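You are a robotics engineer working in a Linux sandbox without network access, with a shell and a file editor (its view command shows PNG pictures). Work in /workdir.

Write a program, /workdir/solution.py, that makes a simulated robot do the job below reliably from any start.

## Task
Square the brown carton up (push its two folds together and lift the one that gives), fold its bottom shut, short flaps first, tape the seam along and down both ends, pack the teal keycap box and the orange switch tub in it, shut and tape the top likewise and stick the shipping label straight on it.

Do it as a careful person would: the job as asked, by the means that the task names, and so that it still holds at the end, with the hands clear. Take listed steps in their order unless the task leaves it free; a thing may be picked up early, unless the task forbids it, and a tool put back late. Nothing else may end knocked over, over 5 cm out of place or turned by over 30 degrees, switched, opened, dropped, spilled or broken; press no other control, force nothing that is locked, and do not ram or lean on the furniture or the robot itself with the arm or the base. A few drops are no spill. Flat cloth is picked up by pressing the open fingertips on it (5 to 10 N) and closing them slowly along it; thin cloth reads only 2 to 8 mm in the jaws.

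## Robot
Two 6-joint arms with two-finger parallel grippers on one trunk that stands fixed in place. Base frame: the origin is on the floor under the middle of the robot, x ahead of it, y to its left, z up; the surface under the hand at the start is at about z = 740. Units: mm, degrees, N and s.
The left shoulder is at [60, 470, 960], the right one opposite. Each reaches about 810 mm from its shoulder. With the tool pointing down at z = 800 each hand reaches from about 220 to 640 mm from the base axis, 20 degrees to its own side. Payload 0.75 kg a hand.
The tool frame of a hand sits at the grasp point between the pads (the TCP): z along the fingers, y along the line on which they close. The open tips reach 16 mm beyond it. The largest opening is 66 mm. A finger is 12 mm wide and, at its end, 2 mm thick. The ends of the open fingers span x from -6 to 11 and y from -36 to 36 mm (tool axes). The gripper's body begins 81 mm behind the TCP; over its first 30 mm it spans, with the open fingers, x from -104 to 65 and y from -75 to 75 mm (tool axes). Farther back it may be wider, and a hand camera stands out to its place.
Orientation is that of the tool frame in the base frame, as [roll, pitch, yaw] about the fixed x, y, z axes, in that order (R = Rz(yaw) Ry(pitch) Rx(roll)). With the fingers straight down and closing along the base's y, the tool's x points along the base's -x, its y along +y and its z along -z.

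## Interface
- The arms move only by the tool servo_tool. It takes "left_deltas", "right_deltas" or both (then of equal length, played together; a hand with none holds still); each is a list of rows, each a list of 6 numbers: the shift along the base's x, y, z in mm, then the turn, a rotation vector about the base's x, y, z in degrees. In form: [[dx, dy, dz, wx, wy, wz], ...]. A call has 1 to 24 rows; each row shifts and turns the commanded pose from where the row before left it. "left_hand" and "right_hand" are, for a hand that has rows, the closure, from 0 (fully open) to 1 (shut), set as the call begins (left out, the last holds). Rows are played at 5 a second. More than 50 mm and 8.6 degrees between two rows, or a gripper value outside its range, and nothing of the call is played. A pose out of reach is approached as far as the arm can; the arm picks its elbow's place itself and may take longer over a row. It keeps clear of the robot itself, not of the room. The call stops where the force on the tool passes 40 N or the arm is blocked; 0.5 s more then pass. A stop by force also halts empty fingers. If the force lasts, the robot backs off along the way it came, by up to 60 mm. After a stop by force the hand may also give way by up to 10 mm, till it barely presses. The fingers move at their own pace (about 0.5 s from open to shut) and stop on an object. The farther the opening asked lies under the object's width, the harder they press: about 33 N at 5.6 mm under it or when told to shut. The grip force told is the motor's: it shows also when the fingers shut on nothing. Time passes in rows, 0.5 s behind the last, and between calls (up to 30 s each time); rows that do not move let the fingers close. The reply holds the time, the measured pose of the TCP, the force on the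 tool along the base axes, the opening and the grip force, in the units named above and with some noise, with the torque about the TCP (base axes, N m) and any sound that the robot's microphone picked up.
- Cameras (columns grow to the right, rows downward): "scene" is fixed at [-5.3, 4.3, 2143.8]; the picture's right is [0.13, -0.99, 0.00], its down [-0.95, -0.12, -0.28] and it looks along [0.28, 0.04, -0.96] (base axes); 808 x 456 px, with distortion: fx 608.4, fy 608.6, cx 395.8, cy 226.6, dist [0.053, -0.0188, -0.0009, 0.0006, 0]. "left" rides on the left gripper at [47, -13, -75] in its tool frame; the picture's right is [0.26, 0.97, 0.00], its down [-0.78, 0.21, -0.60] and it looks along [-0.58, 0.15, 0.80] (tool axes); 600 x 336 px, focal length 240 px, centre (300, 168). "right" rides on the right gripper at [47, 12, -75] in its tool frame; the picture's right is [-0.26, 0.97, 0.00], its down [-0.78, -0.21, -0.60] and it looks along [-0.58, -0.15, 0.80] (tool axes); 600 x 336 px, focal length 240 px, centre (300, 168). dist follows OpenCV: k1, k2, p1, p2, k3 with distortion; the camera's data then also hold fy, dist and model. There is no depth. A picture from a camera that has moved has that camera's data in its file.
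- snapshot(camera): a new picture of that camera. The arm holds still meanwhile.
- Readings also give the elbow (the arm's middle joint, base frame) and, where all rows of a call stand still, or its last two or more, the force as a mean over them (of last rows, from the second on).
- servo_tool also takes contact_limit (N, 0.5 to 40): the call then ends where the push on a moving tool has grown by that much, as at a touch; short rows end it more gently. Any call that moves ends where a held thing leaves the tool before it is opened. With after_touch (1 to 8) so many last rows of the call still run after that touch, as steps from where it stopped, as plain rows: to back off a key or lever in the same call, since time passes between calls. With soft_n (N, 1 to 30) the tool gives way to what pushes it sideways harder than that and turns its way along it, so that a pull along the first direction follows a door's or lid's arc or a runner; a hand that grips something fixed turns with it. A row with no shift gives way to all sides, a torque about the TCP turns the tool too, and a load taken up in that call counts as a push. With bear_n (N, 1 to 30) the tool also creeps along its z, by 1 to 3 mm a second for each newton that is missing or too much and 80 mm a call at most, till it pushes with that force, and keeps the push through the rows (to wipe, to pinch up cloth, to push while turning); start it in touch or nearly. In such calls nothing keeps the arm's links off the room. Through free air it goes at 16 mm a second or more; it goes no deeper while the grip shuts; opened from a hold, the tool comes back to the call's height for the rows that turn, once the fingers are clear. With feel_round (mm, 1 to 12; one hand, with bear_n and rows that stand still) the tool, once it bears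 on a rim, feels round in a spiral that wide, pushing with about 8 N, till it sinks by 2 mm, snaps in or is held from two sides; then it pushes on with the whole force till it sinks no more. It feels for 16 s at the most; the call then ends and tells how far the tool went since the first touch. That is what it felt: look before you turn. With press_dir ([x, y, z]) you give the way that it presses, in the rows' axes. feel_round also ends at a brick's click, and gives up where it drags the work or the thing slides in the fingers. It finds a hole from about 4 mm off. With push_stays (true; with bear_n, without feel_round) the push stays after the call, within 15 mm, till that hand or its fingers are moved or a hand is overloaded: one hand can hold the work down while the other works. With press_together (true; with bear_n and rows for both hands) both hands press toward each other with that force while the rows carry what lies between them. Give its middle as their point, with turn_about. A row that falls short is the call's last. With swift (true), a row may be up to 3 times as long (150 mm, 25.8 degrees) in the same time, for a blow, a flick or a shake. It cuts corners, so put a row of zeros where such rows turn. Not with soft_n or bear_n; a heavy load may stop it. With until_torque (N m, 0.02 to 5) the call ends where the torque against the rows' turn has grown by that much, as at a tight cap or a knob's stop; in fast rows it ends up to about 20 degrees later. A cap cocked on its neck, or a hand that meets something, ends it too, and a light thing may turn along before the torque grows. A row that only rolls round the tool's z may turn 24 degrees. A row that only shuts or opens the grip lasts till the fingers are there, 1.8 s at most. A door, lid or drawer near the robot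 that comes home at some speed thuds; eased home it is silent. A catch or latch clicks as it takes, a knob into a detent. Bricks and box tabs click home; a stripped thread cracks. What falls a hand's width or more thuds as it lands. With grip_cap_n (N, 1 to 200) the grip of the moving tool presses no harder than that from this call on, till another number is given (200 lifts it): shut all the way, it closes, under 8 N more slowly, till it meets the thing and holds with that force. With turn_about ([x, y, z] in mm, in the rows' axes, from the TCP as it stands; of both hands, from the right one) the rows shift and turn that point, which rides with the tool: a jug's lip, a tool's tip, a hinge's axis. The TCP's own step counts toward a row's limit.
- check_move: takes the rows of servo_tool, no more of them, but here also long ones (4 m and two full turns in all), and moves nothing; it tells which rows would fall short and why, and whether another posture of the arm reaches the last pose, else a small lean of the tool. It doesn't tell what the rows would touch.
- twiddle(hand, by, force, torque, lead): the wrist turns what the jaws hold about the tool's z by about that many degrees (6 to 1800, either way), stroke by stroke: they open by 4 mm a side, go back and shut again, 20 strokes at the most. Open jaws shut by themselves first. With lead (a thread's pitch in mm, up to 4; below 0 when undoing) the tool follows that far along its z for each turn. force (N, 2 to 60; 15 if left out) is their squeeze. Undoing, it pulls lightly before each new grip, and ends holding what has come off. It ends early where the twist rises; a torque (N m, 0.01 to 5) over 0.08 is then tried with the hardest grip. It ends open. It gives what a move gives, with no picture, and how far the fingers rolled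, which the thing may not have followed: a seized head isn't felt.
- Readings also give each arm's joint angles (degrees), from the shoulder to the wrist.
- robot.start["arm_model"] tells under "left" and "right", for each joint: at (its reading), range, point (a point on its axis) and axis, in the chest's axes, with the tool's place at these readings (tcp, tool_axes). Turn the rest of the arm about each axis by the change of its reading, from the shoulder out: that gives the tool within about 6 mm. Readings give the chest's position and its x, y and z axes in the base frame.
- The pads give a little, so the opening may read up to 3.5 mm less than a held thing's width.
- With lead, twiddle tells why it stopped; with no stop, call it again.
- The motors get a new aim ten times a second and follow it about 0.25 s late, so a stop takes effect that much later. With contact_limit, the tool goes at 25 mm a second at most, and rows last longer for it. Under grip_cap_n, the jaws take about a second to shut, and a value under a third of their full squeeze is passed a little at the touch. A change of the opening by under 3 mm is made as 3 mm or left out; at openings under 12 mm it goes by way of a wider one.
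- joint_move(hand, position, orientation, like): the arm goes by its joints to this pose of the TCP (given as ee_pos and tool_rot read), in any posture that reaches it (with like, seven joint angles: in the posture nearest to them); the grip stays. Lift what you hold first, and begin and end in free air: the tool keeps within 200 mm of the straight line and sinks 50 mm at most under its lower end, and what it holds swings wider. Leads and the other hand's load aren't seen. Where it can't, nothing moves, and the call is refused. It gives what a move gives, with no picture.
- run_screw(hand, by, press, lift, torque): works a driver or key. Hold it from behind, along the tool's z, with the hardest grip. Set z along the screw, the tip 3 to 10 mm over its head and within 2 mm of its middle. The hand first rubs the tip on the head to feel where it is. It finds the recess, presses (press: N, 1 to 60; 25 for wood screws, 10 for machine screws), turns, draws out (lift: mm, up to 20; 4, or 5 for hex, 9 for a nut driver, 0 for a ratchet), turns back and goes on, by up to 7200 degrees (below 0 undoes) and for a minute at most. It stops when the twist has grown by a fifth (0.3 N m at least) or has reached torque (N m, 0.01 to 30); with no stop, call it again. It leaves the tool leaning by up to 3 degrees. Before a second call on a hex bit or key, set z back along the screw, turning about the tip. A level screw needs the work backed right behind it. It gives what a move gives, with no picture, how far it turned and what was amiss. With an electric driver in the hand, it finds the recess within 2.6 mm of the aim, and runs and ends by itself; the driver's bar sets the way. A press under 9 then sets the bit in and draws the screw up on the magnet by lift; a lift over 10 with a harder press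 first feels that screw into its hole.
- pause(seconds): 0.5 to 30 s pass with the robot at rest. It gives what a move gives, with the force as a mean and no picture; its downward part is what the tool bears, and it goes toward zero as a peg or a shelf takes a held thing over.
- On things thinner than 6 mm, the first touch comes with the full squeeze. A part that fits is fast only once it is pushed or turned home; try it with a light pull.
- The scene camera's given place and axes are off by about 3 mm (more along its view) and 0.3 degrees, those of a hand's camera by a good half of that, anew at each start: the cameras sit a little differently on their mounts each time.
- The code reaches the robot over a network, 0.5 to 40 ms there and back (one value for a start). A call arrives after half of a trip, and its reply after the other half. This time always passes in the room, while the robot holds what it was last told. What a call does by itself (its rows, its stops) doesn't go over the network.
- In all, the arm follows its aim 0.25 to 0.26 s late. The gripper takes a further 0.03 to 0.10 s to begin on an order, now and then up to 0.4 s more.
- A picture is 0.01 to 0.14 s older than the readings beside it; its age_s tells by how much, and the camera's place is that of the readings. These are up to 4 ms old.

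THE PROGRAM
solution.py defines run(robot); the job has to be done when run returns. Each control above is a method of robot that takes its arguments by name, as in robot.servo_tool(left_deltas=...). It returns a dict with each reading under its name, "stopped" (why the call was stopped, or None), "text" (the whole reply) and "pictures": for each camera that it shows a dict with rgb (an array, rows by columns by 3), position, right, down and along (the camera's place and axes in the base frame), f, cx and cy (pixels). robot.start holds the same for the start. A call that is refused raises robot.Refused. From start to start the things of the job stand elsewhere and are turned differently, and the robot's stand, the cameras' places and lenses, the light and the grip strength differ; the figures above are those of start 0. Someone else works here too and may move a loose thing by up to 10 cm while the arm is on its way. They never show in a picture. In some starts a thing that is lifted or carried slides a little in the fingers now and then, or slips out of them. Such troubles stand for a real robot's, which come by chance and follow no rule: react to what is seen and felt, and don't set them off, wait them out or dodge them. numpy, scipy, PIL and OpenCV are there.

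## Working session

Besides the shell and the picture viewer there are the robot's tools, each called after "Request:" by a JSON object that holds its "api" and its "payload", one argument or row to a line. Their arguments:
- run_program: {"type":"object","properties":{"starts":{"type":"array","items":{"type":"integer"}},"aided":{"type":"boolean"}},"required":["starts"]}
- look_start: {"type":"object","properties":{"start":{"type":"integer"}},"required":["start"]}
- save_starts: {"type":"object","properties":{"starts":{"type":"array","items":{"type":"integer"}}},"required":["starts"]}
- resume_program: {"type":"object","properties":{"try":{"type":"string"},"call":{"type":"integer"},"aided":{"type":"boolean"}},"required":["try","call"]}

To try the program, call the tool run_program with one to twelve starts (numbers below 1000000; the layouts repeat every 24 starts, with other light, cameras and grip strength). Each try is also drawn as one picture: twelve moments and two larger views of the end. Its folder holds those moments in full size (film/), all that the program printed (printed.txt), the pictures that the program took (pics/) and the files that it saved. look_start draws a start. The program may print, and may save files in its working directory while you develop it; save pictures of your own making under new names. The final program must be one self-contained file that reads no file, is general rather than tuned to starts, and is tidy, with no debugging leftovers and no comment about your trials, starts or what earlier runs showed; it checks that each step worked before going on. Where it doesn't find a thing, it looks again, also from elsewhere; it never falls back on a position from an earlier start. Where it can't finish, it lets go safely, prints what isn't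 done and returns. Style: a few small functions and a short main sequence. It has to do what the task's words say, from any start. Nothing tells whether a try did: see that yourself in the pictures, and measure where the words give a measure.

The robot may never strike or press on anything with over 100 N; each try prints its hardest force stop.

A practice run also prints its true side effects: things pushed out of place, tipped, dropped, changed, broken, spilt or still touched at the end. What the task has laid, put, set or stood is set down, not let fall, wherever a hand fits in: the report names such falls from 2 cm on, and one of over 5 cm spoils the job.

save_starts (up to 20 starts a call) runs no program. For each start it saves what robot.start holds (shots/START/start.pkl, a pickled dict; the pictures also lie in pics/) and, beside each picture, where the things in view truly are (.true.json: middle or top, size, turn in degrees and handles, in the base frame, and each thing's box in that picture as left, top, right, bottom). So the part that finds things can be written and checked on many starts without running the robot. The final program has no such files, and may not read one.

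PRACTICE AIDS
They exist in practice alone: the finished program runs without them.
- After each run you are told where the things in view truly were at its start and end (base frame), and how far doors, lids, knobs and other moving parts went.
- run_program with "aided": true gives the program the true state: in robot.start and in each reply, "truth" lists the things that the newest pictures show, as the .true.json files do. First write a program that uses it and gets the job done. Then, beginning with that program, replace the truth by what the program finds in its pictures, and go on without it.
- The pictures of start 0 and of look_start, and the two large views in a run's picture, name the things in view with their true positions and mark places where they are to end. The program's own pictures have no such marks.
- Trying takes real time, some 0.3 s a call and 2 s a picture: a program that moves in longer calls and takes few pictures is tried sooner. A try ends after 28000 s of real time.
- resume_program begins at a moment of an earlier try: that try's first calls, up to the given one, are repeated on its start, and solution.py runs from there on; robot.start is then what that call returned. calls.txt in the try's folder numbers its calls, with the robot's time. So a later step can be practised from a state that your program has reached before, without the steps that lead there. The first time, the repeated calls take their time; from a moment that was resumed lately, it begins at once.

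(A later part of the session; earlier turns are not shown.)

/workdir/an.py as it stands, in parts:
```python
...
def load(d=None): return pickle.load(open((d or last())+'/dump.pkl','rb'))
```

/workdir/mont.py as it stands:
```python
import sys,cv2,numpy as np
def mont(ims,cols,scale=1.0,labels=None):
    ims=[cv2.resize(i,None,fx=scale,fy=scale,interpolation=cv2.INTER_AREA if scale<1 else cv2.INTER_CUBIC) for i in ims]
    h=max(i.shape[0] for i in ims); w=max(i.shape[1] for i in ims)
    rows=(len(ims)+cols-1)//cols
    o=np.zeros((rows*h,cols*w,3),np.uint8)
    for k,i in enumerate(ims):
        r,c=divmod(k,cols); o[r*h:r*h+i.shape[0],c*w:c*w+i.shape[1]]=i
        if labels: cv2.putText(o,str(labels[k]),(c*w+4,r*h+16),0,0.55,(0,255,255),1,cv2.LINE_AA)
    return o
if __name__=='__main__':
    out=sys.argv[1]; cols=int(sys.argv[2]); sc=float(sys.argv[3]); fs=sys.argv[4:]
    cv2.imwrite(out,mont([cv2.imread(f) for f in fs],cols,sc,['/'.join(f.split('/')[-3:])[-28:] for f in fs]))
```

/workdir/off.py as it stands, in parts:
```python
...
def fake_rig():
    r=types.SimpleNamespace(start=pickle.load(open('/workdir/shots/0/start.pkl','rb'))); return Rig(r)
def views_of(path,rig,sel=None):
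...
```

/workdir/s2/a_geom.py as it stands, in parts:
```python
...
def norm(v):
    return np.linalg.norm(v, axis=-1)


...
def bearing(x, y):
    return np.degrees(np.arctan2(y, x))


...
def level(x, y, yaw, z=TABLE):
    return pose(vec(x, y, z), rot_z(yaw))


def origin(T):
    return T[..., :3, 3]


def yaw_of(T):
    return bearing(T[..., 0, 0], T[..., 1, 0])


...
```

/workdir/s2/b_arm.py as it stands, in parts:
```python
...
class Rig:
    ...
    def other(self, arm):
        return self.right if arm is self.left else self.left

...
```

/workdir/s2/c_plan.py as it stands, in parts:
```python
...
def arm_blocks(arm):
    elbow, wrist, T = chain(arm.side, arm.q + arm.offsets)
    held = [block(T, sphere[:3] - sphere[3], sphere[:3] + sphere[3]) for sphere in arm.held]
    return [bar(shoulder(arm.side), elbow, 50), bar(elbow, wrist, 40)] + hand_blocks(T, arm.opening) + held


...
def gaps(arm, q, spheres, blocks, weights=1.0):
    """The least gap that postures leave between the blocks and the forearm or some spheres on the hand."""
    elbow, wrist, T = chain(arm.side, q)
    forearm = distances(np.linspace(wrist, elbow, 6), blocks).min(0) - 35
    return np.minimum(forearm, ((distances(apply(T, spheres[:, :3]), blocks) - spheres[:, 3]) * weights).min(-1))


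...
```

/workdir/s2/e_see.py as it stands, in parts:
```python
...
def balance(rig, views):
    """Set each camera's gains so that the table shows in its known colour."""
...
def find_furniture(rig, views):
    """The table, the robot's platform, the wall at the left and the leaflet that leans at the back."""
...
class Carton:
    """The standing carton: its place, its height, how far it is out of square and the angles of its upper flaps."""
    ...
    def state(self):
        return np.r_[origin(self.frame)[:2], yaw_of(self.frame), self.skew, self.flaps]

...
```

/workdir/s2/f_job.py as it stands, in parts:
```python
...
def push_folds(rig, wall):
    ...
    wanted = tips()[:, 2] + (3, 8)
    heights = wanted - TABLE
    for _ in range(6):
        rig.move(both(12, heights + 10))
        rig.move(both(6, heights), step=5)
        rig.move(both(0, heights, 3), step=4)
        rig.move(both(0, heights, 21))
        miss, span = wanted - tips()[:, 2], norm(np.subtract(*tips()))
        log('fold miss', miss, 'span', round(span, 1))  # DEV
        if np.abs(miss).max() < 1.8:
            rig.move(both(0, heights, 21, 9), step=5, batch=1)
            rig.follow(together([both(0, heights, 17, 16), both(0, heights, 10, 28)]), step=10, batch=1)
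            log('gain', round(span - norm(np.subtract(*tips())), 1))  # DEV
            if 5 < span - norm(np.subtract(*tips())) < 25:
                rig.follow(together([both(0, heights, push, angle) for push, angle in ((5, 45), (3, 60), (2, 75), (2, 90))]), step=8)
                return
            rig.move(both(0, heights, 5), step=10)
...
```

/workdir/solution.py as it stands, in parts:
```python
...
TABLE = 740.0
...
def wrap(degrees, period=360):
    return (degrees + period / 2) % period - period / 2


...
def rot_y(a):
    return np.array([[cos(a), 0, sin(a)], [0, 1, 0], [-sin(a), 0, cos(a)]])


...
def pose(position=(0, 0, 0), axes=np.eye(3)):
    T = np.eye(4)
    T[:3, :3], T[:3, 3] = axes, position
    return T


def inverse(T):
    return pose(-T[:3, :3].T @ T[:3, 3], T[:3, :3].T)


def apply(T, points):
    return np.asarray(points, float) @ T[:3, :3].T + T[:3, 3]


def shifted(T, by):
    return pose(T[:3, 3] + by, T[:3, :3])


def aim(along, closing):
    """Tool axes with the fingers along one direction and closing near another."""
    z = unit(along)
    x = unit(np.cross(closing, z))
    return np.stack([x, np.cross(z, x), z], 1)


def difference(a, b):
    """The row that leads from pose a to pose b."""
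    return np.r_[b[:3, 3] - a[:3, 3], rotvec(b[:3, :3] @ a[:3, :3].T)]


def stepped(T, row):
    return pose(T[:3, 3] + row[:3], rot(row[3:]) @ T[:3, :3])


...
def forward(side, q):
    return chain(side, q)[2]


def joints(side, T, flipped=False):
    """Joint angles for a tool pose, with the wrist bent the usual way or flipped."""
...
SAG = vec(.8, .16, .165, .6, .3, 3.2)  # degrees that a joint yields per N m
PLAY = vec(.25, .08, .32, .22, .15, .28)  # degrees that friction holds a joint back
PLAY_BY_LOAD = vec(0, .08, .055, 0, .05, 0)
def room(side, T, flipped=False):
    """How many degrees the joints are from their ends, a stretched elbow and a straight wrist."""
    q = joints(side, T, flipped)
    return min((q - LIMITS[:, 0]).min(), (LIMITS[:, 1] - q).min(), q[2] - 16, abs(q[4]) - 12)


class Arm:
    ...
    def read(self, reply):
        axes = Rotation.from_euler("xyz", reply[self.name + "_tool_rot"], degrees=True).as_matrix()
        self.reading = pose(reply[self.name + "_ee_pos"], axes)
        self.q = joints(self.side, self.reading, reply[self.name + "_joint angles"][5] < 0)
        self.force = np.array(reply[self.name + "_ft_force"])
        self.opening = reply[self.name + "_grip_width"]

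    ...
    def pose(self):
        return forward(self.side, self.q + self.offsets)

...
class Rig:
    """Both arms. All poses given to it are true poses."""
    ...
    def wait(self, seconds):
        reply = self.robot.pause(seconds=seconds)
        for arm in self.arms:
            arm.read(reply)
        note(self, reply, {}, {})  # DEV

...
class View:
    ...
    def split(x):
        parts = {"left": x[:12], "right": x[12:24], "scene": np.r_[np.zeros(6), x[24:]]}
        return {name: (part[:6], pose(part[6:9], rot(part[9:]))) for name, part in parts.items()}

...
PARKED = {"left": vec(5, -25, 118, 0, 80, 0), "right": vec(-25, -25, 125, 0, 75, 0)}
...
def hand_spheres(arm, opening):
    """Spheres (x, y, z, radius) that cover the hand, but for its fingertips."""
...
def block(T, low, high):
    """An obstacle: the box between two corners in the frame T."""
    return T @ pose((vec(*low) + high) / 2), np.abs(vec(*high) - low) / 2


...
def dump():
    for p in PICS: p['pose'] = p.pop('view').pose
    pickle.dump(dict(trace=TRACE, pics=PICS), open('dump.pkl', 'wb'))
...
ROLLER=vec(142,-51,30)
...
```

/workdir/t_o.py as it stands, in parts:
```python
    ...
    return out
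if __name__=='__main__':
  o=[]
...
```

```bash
        choices = place @ pose(origin(GUN_GRASP), rot_z(vec(*range(-12, 13, 2))) @ GUN_GRASP[:3, :3])
        twist = np.abs(np.arange(-12, 13, 2)) + 99 * (room(arm.joints(choices)) < 3)
        return [choices[twist.argmin()]]

    grasp, = approach(rig, arm, GUN, plan)
    rig.move({arm: raised(grasp, 45)}, grips={arm: 50})
    rig.settle(arm)
    rig.move({arm: grasp}, step=10)
    rig.grip({arm: 0})
    check_grip(arm, GUN, 22)
    del rig.places[GUN]
    arm.hold(in_tool(GUN_GRASP, GUN_SHAPE), 4.0, apply(inverse(GUN_GRASP), (20, 0, 28)), apply(inverse(GUN_GRASP), ROLLER))
    rig.move({arm: raised(grasp, 100)}, step=12)
    rig.move({arm: forward(arm.side, OVER_THE_TABLE)}, by_joints=True)
    hanging = rig.carton.frame @ gun_pose(-150, 265 - rig.carton.top, 0) @ GUN_GRASP
    rig.cross(arm, joints(arm.side, hanging, flipped=True))
    check_grip(arm, GUN, 22)
    return grasp


def put_gun_back(rig, grasp):
    arm = rig.left
    rig.cross(arm, OVER_THE_TABLE)
    rig.move({arm: raised(grasp, 100)}, by_joints=True)
    rig.move({arm: raised(grasp, 25)})
    arm.hold()
    rig.move({arm: grasp}, step=5)
    rig.grip({arm: 50})
    rig.move({arm: raised(grasp, 100)})
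    rig.places[GUN] = grasp @ inverse(GUN_GRASP)


def measure_gun(rig):
    """Where the hand is on the hanging gun, as the other cameras show it."""
    arm, frame = rig.left, rig.carton.frame
    rig.move({arm: frame @ gun_pose(-150, 60, -6) @ GUN_GRASP})
    rig.settle(arm)
    gun, views = arm.pose @ inverse(GUN_GRASP), []
    for way in (165, 130):
        views += views_from(rig, {rig.right: vantage(rig, rig.right, apply(gun, (20, 0, 29)), 280, (55, 65, 75),
                                                     yaw_of(frame) + way + vec(-10, 0, 10), (90, 270))})
    return gun_note(rig, views)  # DEV


def hold_flaps(rig):
    """Press both long flaps shut with the open right hand."""
    arm, carton = rig.right, rig.carton
    gun = block(carton.frame @ gun_pose(-90, 12, -22), (-153, -60, 0), (150, 60, 58))
    choices = carton.frame @ holding_poses()
    T = best_poses(rig, arm, np.stack([choices, raised(choices, 70)], 1), [carton.blocks(range(4)) + [gun]], OPEN)[0]
    travel(rig, {arm: raised(T, 75)}, OPEN)
    rig.move({arm: raised(T, 55)})
    rig.settle(arm)
    rig.move({arm: (raised(T, 20), -12 * UP)}, step=6)
    rig.move({arm: (T, -20 * UP)}, step=6, grips={arm: 56})
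    if origin(arm.pose)[2] > origin(T)[2] + 12:
        raise Failed("the long flaps do not press shut")
    carton.flaps[:] = 90
    return T


def press(rig, arm, points, obstacles, force, tilts=(10, 20, 30, 40)):
    """Press on some points in turn with the shut fingertips, and stay on the last."""
    axes = best_axes(rig, arm, lambda axes: [tip_at(point + up * UP, axes) for up in (0, 40) for point in points[::3]],
                     [obstacles] * 2 * len(points[::3]), tilts)
    travel(rig, {arm: tip_at(points[0] + 40 * UP, axes)}, 0)
    for point in points:
        rig.follow({arm: [raised(arm.target, 15)] * (point is not points[0]) + [tip_at(point + 12 * UP, axes)]})
        rig.move({arm: (tip_at(point, axes), -force * UP)}, step=6)


def run_tape(rig, grasp):
    """Lay tape up the near end, along the seam and down the far end, and cut it."""
    (left, right), carton = rig.arms, rig.carton

    def lead(stations, step=6, swerve=0):
        frame = rig.carton.frame @ pose((-121, 0, 0), rot_z(swerve)) @ pose((121, 0, 0))
        for x, z, lean, forward_push, upward_push in stations:
            rig.move({left: pushing(frame, gun_pose(x, z, lean) @ grasp, forward_push, 0, upward_push)}, step=step)
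            tape_note(rig, grasp, (x, z, lean))  # DEV

    held = hold_flaps(rig)
    after_hold(rig)  # DEV
    lead([(-140, 20, -6, 0, 0), (-130, -42, -6, 0, 0)], step=15)
    rig.settle(left)
    rig.heard = ""
    for swerve in (0, 3, -3, 6, -6):
        lead([(-118, -42, -6, 4, 0)], swerve=swerve)
        if "rip" in rig.heard:
            break
    else:
        raise Failed("the tape does not catch on the carton")
    lead(UP_THE_NEAR_END, swerve=swerve)
    lead(ONTO_THE_TOP)
    rig.move({right: raised(held, 60)}, step=12)
    rig.move({right: shifted(held, 60 * UP - 170 * carton.frame[:3, 1])})
    lead(ALONG_THE_TOP, step=10)
    press(rig, right, [apply(carton.frame, (-50, -45, 0))], carton.blocks(range(4)) + arm_blocks(left), 10, (20, 30, 40, 45))
    lead(DOWN_THE_FAR_END)
    rig.heard = ""
    lead(CUTTING)
    log('cut:', rig.heard)  # DEV
    lead([(150, -50, 35, 0, 0), (160, 90, 10, 0, 0)], step=10)
    rig.move({right: raised(right.pose, 60)})
    park(rig, right)


def tape_seam(rig):
    park(rig, rig.right)
    taken = persist(rig, take_gun)
    stage(rig, 'gun', taken=taken)  # DEV
    run_tape(rig, measure_gun(rig))
    put_gun_back(rig, taken)
    if observe(rig).flaps[[LEFT, RIGHT]].min() < 78:
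        raise Failed("the tape does not hold the flaps")


# ---------------------------------------------------------------- turning the carton over and packing it

def side_pose(side, gap, spin, tilt):
    """An open hand against a long wall, in a frame in the middle of the carton."""
    return tip_at(vec(0, side * (75 + gap), 0), rot_y(spin) @ aim((0, -side, 0), (1, 0, 0)) @ rot_y(tilt))


def turning_way(start, end, turn):
    """Frames of the carton's middle as it is turned over on the way between two places, with the angles turned."""
    angles = np.r_[0, 0, np.linspace(0, turn, 9), turn, turn]
    lifts = np.r_[108, 138, [175] * 9, 74, 60] if turn else np.r_[108, 108, [111] * 9, 108, 107]
    shares = np.r_[0, 0, np.linspace(0, 1, 9), 1, 1]
    return raised(stepped(start, difference(start, end) * shares[:, None]), lifts) @ pose(axes=rot_y(-angles)), angles


def turning_choices(side, way, angles):
    spin, tilt = combinations(range(0, 360, 15), (-12, 12))
    ends = [raised(way[i], up) @ side_pose(side, 40, spin, tilt * cos(angles[i])) for i in (0, -1) for up in (0, 120)]
    return np.stack([frame @ side_pose(side, 0, spin, tilt * cos(angle)) for frame, angle in zip(way, angles)] + ends, 1), spin, tilt


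def take_between(rig, end, turn):
    """Take the carton between both hands by its long walls and bring it to another place, turned over or not."""
    carton, holds = rig.carton, {}
    way, angles = turning_way(raised(carton.frame, -carton.top), end, turn)
    for arm in rig.arms:
        choices, spins, tilts = turning_choices(arm.side, way, angles)
        best = best_of(rig, arm, choices, (), OPEN)
        holds[arm] = spins[best], tilts[best]

    def both(i, gap=0, push=0, up=0):
        return {arm: (raised(way[i], up) @ side_pose(arm.side, gap, spin, tilt * cos(angles[i])), -arm.side * push * way[i][:3, 1])
                for arm, (spin, tilt) in holds.items()}

    travel(rig, poses_of(both(0, 40, up=120)), OPEN)
    rig.follow(together([both(0, 35), both(0, 8)]))
    rig.follow(together([both(0), both(0, push=11)]), step=5)
    rig.follow(together([both(i, push=11) for i in range(1, len(way) - 1)]), step=15, turn=6, batch=12)
    rig.follow(together([both(-1, push=11), both(-1, 6, up=2)]), step=5)
    rig.follow(together([both(-1, 40, up=2), both(-1, 40, up=120)]), step=15)
    rig.carton = Carton(end, UPRIGHT) if turn else Carton(end, carton.top, 0, carton.flaps)
    observe(rig)


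def turning_site(rig):
    x, y, yaw = combinations(np.arange(max(rig.edge + 100, 320), 440, 20), range(-30, 200, 20), (0,))
    sites, here = level(x, y, yaw), origin(rig.carton.frame)
    way, angles = turning_way(np.eye(4), np.eye(4), 180)
    needs = [(arm, turning_choices(arm.side, way, angles)[0][:, [0, 3, 6, 9, 12, 13, 15]], {"opening": OPEN}) for arm in rig.arms]
    return best_site(rig, sites, needs, np.maximum(20 - footprint_gaps(rig, sites, 125, 79), 0) + np.hypot(x - here[0], y - here[1]) / 25)


def turn_over(rig):
    site = turning_site(rig)
    for _ in range(3):
        off = difference(rig.carton.frame, raised(site, UPSIDE_DOWN))
        if norm(off[:3]) > 20 or abs(off[5]) > 6:
            take_between(rig, site, 0)
    take_between(rig, site, 180)


def spread_long_flaps(rig):
    for _ in range(3):
        if rig.carton.flaps[[LEFT, RIGHT]].max() < -25:
            return
        push_flaps(rig, {rig.left: LEFT, rig.right: RIGHT}, -85, 4)
        observe(rig)
    raise Failed("the long flaps do not stay spread")


def pack(rig, name):
    floor = raised(rig.carton.frame, 10 - UPRIGHT)
    if name not in rig.places:
        locate(rig, name, [])
    if name == KEYCAPS:
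        goals = [floor @ pose((x, -26, 3), rot_x(-8) @ rot_z(turn)) for x in (-20, 0, 20) for turn in (0, 180)]
    else:
        goals = [floor @ pose((0, 40, 0), rot_z(turn)) for turn in range(0, 360, 15)]
    carry(rig, rig.right, name, goals, lift=170, spare=11)
    del rig.places[name]


# ---------------------------------------------------------------- the label

def label_pinches():
    """Choices for the right hand on the end of the label that hangs over the feeder, in the label's frame."""
    return np.array([tip_at(vec(-36, y, 0), rot_z(turn) @ rot_y(tilt) @ aim((1, 0, 0), (0, 0, spin)))
                     for y, turns in ((0, (-20, 0, 20)), (-22, (20, 35, 50))) for turn in turns
                     for tilt in (25, 30, 35) for spin in (1, -1)])


def take_label(rig):
    """Peel the label off its feeder. Returns the hand's pose on the label and the label's goal."""
    arm, carton = rig.right, rig.carton
    at = raised(rig.places[LABEL], 75)
    label = raised(locate(rig, LABEL, views_from(rig, {arm: vantage(rig, arm, origin(at), 230, (0, 15, 30))})), 75)
    goals, pinches = zip(*itertools.product([carton.frame, carton.frame @ pose(axes=rot_z(180))], label_pinches()))
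    choices = [[frame @ pinch @ pose((0, 0, -back)) for frame in (label, raised(goal, 6)) for back in (0, 45)]
               for goal, pinch in zip(goals, pinches)]
    best = best_of(rig, arm, choices, [carton.blocks()] * 4, 14, [LABEL])
    pinch, before = choices[best][:2]
    travel(rig, {arm: raised(before, 40)}, 22)
    rig.move({arm: before})
    rig.settle(arm)
    rig.move({arm: pinch}, step=6)
    rig.settle(arm)
    rig.grip({arm: 0})
    rig.move({arm: shifted(pinch, label[:3, :3] @ (-32, 0, 80))}, step=6, batch=4)
    return pinches[best], goals[best]


def stick_label(rig):
    (left, right), carton = rig.arms, rig.carton
    pinch, goal = persist(rig, take_label)

    def laying(angle, up=0, back=0):
        return goal @ shifted(pinch, (86 - 86 * cos(angle) - back, 0, 86 * sin(angle) + up))

    right.hold(in_tool(pinch, [(x, 0, -x / 2 - 20, 35) for x in (0, 30)]))
    travel(rig, {right: laying(44, 50)})
    right.hold()
    rig.move({right: laying(44, 12)})
    rig.settle(right)
    rig.follow({right: [laying(44), laying(30, back=1), laying(18, back=2), laying(6, back=3)]}, step=5, batch=4)
    press(rig, left, [apply(goal, (28, 0, 0))], carton.blocks(range(4)) + hand_blocks(laying(6)), 8)
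    rig.grip({right: 12})
    rig.move({right: laying(6, 4, 40)}, step=5)
    rig.move({right: laying(6, 60, 70)})
    park(rig, right)
    rig.move({left: raised(left.target, 40)})
    spots = [(0, 0), (-38, 0), (-38, 26), (0, 26), (38, 26), (38, -26), (0, -26), (-38, -26)]
    press(rig, left, [apply(goal, (x, y, 0)) for x, y in spots], carton.blocks(range(4)), 8)
    rig.move({left: raised(left.target, 60)})
E
cat > s2/h_main.py <<'E'


# ---------------------------------------------------------------- the job

def clear_table(rig):
    for name in sorted((KEYCAPS, TUB), key=lambda name: origin(rig.places[name])[1]):
        persist(rig, set_aside, name)
    park(rig, rig.right)


def fold_bottom(rig):
    tuck_short_flaps(rig)
    swivel(rig, taping_site(rig))
    fold_long_flaps(rig)


def fill(rig):
    swivel(rig, taping_site(rig))
    spread_long_flaps(rig)
    park(rig, rig.left)
    for name in (KEYCAPS, TUB):
        persist(rig, pack, name)


def fold_top(rig):
    observe(rig)
    tuck_short_flaps(rig)
    fold_long_flaps(rig)


STEPS = [survey, clear_table, square_up, fold_bottom, tape_seam, turn_over, fill, fold_top, tape_seam, stick_label, park]
E
```

```text
(no output)
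```

```bash
cd /workdir && cat > s2/z_dev.py <<'E'

import pickle, os, glob, inspect, time, traceback
np.set_printoptions(suppress=True, linewidth=250, precision=1)
START = int(os.getcwd().split('start')[-1]) if 'start' in os.getcwd() else -1
class D: calls = 0; truth = None; known = {}; t = 0; pics = []; gauge = np.eye(4); pairs = []; extra = {}; rows = []
def log(*a):
    with open('log.txt', 'a') as f: print(*a, file=f)
SKIP = ('ask', 'play', 'follow', 'move', 'grip', 'wait', 'settle', 'travel', 'best_of', 'best_poses', 'best_axes', 'views_from', 'persist', '__init__', 'lead', 'plan', 'cross', 'g')
def where():
    f = inspect.currentframe().f_back.f_back
    while f.f_code.co_name in SKIP or f.f_code.co_name.startswith('<'): f = f.f_back
    return '%s:%d' % (f.f_code.co_name, f.f_lineno)
def tstate():
    T = {t['name']: t for t in D.truth or []}
    return ' '.join(''.join(w[0] for w in n.split()[2:]) + '=%d' % t['now'] for n, t in sorted(T.items()) if 'now' in t and abs(t['now']) > 3)
def note(rig, r, args):
    arms = [a for a in rig.arms if a.name + '_deltas' in args or args.get('hand') == a.name]
    s = ' #%d %s ' % (D.calls, where())
    for a in arms: s += '%s%s e%s F%s w%.1f ' % (a.name[0], np.int32(origin(a.pose)), np.int32(np.rint(difference(a.target, a.pose)[:3])), np.int32(r[a.name + '_ft_force']), a.opening)
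    extra = [l for l in r['text'].split('\n') if not l.startswith(('left', 'right', 'chest', 't:', 'truth', 'stops so far', 'stopped in row'))]
    log(s, ('STOP ' + r['stopped'][:120]) if r['stopped'] else '', extra or '', tstate())
def keep(rig, v):
    D.pics.append(dict(cam=v.name, rgb=cv2.imencode('.jpg', v.rgb, [cv2.IMWRITE_JPEG_QUALITY, 97, cv2.IMWRITE_JPEG_SAMPLING_FACTOR, cv2.IMWRITE_JPEG_SAMPLING_FACTOR_444])[1], pose=v.pose, focal=v.focal, centre=v.centre, dist=v.dist, where=where(),
        q={a.name: a.q + a.offsets for a in rig.arms}, opening={a.name: a.opening for a in rig.arms}, truth=D.truth, call=D.calls, gauge=D.gauge, carton=rig.carton and (rig.carton.top, rig.carton.state()), view=v if len(D.pics) < 19 else None))
    log(' #%d PIC %d %s' % (D.calls, len(D.pics) - 1, v.name))
def plan_note(arm, scores, choices): log(' ' * int(scores.max() > 3) + 'plan', where(), arm.name[0], round(scores.max()))
def route_note(arm, way, margin):
    if margin < 0 or len(way) > 1: log(' ' * int(margin >= 0) + 'route', where(), arm.name[0], len(way), round(margin))
def site_note(sites, score, cost):
    i = score.argmax(); log('site', where(), origin(sites[i])[:2], round(yaw_of(sites[i])), 'margin', round(score[i] + cost[i]), 'cost', round(cost[i]))
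def trouble_note(step, trouble): log('TROUBLE', step.__name__, trouble, '#%d' % D.calls, [(f.name, f.lineno) for f in traceback.extract_tb(trouble.__traceback__) if f.name not in SKIP][-2:])
def true_place(T, name):
    if name == FLAT: t = T['brown carton inside']; return level(*t['top'][:2], t['yaw']) @ pose((75, 40, 0))
    t = T[{KEYCAPS: 'teal keycap box', TUB: 'orange switch tub', GUN: 'blue tape gun', LABEL: 'shipping label'}[name]]
    return level(*t['centre'][:2], t['yaw'] + 90 * (name == LABEL))
def find_note(rig, name, match, guess, found, quality):
    s = 'find %s m%.2f q%.2f %s %d' % (name, match, quality, np.int32(origin(found)[:2]), yaw_of(found))
    try:
        T = true_place(D.known, name); E = inverse(D.gauge @ T) @ found
        s += ' err %s %.1f' % (origin(E)[:2], 0 if name == TUB else wrap(yaw_of(E), 180 if name == KEYCAPS else 360))
        if len(D.pairs) < 5:
            D.pairs.append((origin(T), origin(found)))
            if len(D.pairs) == 5:
                a, b = np.array(D.pairs).transpose(1, 0, 2)
                p = least_squares(lambda p: (apply(level(*p, 0), a) - b).ravel(), [0, 0, 0], loss='soft_l1', f_scale=2); D.gauge = level(*p.x, 0); s += ' gauge %s res %s' % (p.x, norm(p.fun.reshape(-1, 3)))
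    except KeyError: pass
    log(s)
def true_carton(K, guess, top):
    c = {n: apply(D.gauge, K['brown carton %s wall' % n]['centre']) for n in ('left', 'right')}
    d = c['left'] - c['right']; yaw = guess + wrap(bearing(*d[:2]) - guess, 180)
    return level(*(c['left'] + c['right'])[:2] / 2, yaw, TABLE + top)
def true_flaps(K, frame):
    out = np.full(4, np.nan)
    for n, t in K.items():
        if n.endswith('flap') and t['pivot'][2] > 800:
            p = apply(inverse(frame), apply(D.gauge, t['pivot'])); out[round(bearing(p[0] / 107, p[1] / 77) / 90) % 4] = t['now']
    return out
def carton_note(rig, c, quality):
    s = 'carton #%d P%d q%.2f %s' % (D.calls, len(D.pics) - 3, quality, np.int32(np.rint(c.state())))
    try:
        K = {t['name']: t for p in D.pics[-3:] for t in p['truth'] or []}
        s += ' true %s' % np.round(true_flaps(K, c.frame)); K = {**D.known, **K}
        E = inverse(true_carton(K, yaw_of(c.frame), c.top)) @ c.frame; s += ' err %s %.1f wall %d' % (origin(E)[:2], yaw_of(E), K['brown carton left wall']['now'])
    except KeyError: pass
    log(s)
def true_grasp(rig):
    t = D.known['blue tape gun']; c, h = apply(D.gauge, [t['centre'], t['handles'][0]]); T = rig.left.pose
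    G = lambda p: shifted(GUN_GRASP, (p[1], 0, p[2])) @ pose((0, 0, 0), rot_y(p[0]))
    r = least_squares(lambda p: np.r_[(apply(T @ inverse(G(p)), [(0, 0, 29), (-93, -17, 29)]) - [c, h]).ravel(), p[1] * .1, p[2] * .1], [0, 0, 0]); log('true slip', r.x, r.fun[:6])
    return G(r.x)
def gun_note(rig, views): return true_grasp(rig)
def tape_note(rig, grasp, want):
    T = inverse(rig.carton.frame) @ rig.left.pose @ inverse(grasp); log(' roller', want, apply(T, ROLLER).round(), round(bearing(-T[2, 0], -T[0, 0])))
def after_hold(rig):
    View(rig); View(rig, rig.right); carton_note(rig, rig.carton, 0)
class Counting:
    def __init__(s, robot): s._r = robot; s.start = robot.start; s.Refused = robot.Refused; D.truth = robot.start.get('truth'); D.known = {t['name']: t for t in D.truth or []}
    def __getattr__(s, name):
        def g(**kw):
            D.calls += 1; r = getattr(s._r, name)(**kw); D.truth = r.get('truth', D.truth); D.t = r.get('t', D.t)
            D.known.update({t['name']: t for t in r.get('truth', [])})
            return r
        return g
def stage(rig, name, **extra):
    rig.wait(); log('== STAGE', name, 'call', D.calls, 't', round(D.t), 'cpu', round(time.process_time()))
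    r = {k: v for k, v in rig.__dict__.items() if k not in ('robot', 'left', 'right', 'arms', 'carton')}
    pickle.dump(dict(name=name, step=D.step, call=D.calls, rig=r, arms=[a.__dict__ for a in rig.arms], carton=rig.carton and (rig.carton.top, rig.carton.state()), known=D.known, gauge=D.gauge, extra=extra), open('state_%.2f.pkl' % D.t, 'wb'))
def restore(rig, d):
    rig.__dict__.update(d['rig'])
    for a, v in zip(rig.arms, d['arms']): a.__dict__.update(v)
    if d['carton']: top, p = d['carton']; rig.carton = Carton(level(*p[:3]), top, p[3], p[4:])
    D.known, D.gauge, D.calls, D.extra, D.pairs, D.step = d['known'], d['gauge'], d['call'], d['extra'], [0] * 5, d['step']
def run(robot):
    robot = Counting(robot); D.step = -1
    if robot.start['t'] > 0:
        robot.start = {**robot.start, 'pictures': pickle.load(open('/workdir/shots/0/start.pkl', 'rb'))['pictures']}
    rig = Rig(robot)
    if robot.start['t'] > 0:
        f = min(sorted(glob.glob('/workdir/runs/*_start%d/state_*.pkl' % START))[::-1], key=lambda f: round(abs(float(f[:-4].split('_')[-1]) - robot.start['t']), 1))
        log('resumed', f, robot.start['t']); restore(rig, pickle.load(open(f, 'rb')))
    try:
        if 'experiment' in globals(): experiment(rig)
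        else:
            for D.step in range(D.step + 1, LAST):
                STEPS[D.step](rig); stage(rig, STEPS[D.step].__name__)
    except Failed as e: trouble_note(run, e); View(rig); View(rig, rig.left); View(rig, rig.right)
    except Exception: log('CRASH', traceback.format_exc())
    finally:
        for p in D.pics:
            v = p.pop('view'); p['pose'] = v.pose if v else p['pose']
        pickle.dump(dict(pics=D.pics), open('dump.pkl', 'wb'))
LAST = len(STEPS)
E
cat > mk.sh <<'E'
#!/bin/bash
# mk.sh [last step | experiment file] : build a development solution.py
cd /workdir; cat s2/[a-z]_*.py > solution.py
case "$1" in [0-9]*) echo "LAST = $1" >> solution.py;; ?*) cat "$1" >> solution.py;; esac; python3 -c "import solution"
E
cat > dry.py <<'E'
# dry run of the job on a kinematic stand-in: dry.py [-v] starts...
import sys,os,pickle,glob,types,time,traceback
src=''.join(open(f).read() for f in sorted(glob.glob('/workdir/s2/[a-z]_*.py'))); exec(compile(src,'solution.py','exec'))
V='-v' in sys.argv; SAG=SAG*0; PLAY=PLAY*0; PLAY_BY_LOAD=PLAY_BY_LOAD*0
def log(*a):
    s=' '.join(map(str,a))
    if V or not s.startswith((' ','fold miss','gain','cut')): print('   ',s)
class Fake:
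    Refused=ZeroDivisionError
    def __init__(s): s.start=pickle.load(open('/workdir/shots/0/start.pkl','rb')); s.worst={}
    def reply(s):
        r=dict(stopped=None,text='heard: rip snap\n')
        for a in s.rig.arms:
            T=s.T[a.name]; r[a.name+'_ee_pos']=origin(T); r[a.name+'_tool_rot']=Rotation.from_matrix(T[:3,:3]).as_euler('xyz',True); r[a.name+'_grip_width']=max(s.o[a.name],2.4)
            r[a.name+'_joint angles']=[0]*5+[a.aim[4],0]
        return r
    def pause(s,**k): return s.reply()
    def joint_move(s,hand,position,orientation,like): s.T[hand]=pose(position,Rotation.from_euler('xyz',orientation,True).as_matrix()); return s.reply()
    def servo_tool(s,**k):
        D.calls+=1; P={}
        for a in s.rig.arms:
            s.o[a.name]=OPEN*(1-k[a.name+'_hand']) if a.name+'_hand' in k else s.o[a.name]; P[a]=[]
            for row in k.get(a.name+'_deltas',[]): s.T[a.name]=stepped(s.T[a.name],np.array(row)); P[a].append(s.T[a.name])
        r=s.reply()
        for a in s.rig.arms: a.read(r)
        for a,Ts in P.items():
            if not Ts: continue
            q=a.joints(np.array(Ts)); sp=np.r_[hand_spheres(a,s.o[a.name])[16:],a.held]
            sets={'furn%d'%i:[b] for i,b in enumerate(s.rig.furniture)}; sets.update({n:[block(T,*b) for b in THINGS[n].boxes] for n,T in s.rig.places.items()})
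            sets['arm']=arm_blocks(s.rig.other(a))
            for n,B in sets.items():
                g=gaps(a,q[-1:] if n=='arm' else q,sp,B).min()
                if g<3 and not (n=='furn0' and len(a.held)): key=(where2(),a.name[0],n); s.worst[key]=min(s.worst.get(key,99),round(g))
            if room(q).min()<2: s.worst[(where2(),a.name[0],'room')]=round(room(q).min())
        return r
def where2():
    f=inspect.currentframe().f_back.f_back
    while f.f_code.co_name in SKIP: f=f.f_back
    return f.f_code.co_name
def note(*a): pass
def stage(*a,**k): pass
tape_note=after_hold=find_note=carton_note=check_grip=note
def gun_note(*a): return GUN_GRASP
def View(*a): return None
def find(rig,views,name,*a,**k): return rig.places[name]
def _fitted(self,*a): return self,1
Carton.fitted=_fitted
def dry(s):
    fake=Fake(); rig=fake.rig=Rig(fake); fs=sorted(glob.glob('/workdir/lay/%d.pkl'%s)); rig.__dict__.update(pickle.load(open(fs[-1],'rb')))
    fake.T={a.name:forward(a.side,PARKED[a.name]) for a in rig.arms}; fake.o={a.name:66 for a in rig.arms}
    for a in rig.arms: a.aim=PARKED[a.name]; a.read(fake.reply()); a.command=a.reading
    D.calls=0; t=time.time(); print('start',s,'edge',rig.edge)
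    for step in STEPS[1:LAST]:
        try: step(rig)
        except Failed as e: trouble_note(step,e); break
    print('    calls',D.calls,'cpu',round(time.time()-t),' '.join('%s/%s/%s:%d'%(*k,v) for k,v in fake.worst.items()))
    return rig
if __name__=='__main__':
    LAST=int(os.environ.get('LAST',99))
    for s in sys.argv[1:]:
        if s!='-v': dry(int(s))
E
mkdir -p lay; cat > t_l.py <<'E'
from off import *
import off; off.log=note
for d in sorted(glob.glob('runs/066*')):
    rig=fake_rig(); V=views_of(d,rig); balance(rig,V); find_furniture(rig,V); rig.places={n:find(rig,V,n) for n in THINGS}
    pickle.dump({k:getattr(rig,k) for k in('edge','furniture','clutter','places')},open('lay/%s.pkl'%d[14:],'wb'))
E
python3 t_l.py; ./mk.sh; python3 dry.py 2 2>&1 | tail -40
```

```text
start 2 edge 294.0
    plan approach:1060 r -1
    site best_site:1033 [399.  70.] -100 margin -11 cost 1
    slide clearance 35.0
    plan stand_up:1263 l -10
    plan stand_up:1263 r -3
    site best_site:1033 [394.   5.] 27 margin -999 cost 0
    plan vantage:881 r -999
    TROUBLE tape_seam the right hand cannot get to [ 351.  -88. 1212.] #130 [('measure_gun', 1504), ('vantage', 881)]
    calls 130 cpu 3 approach/r/room:1 stand_up/l/tape gun:-8 stand_up/l/furn0:1 stand_up/r/furn0:1
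```

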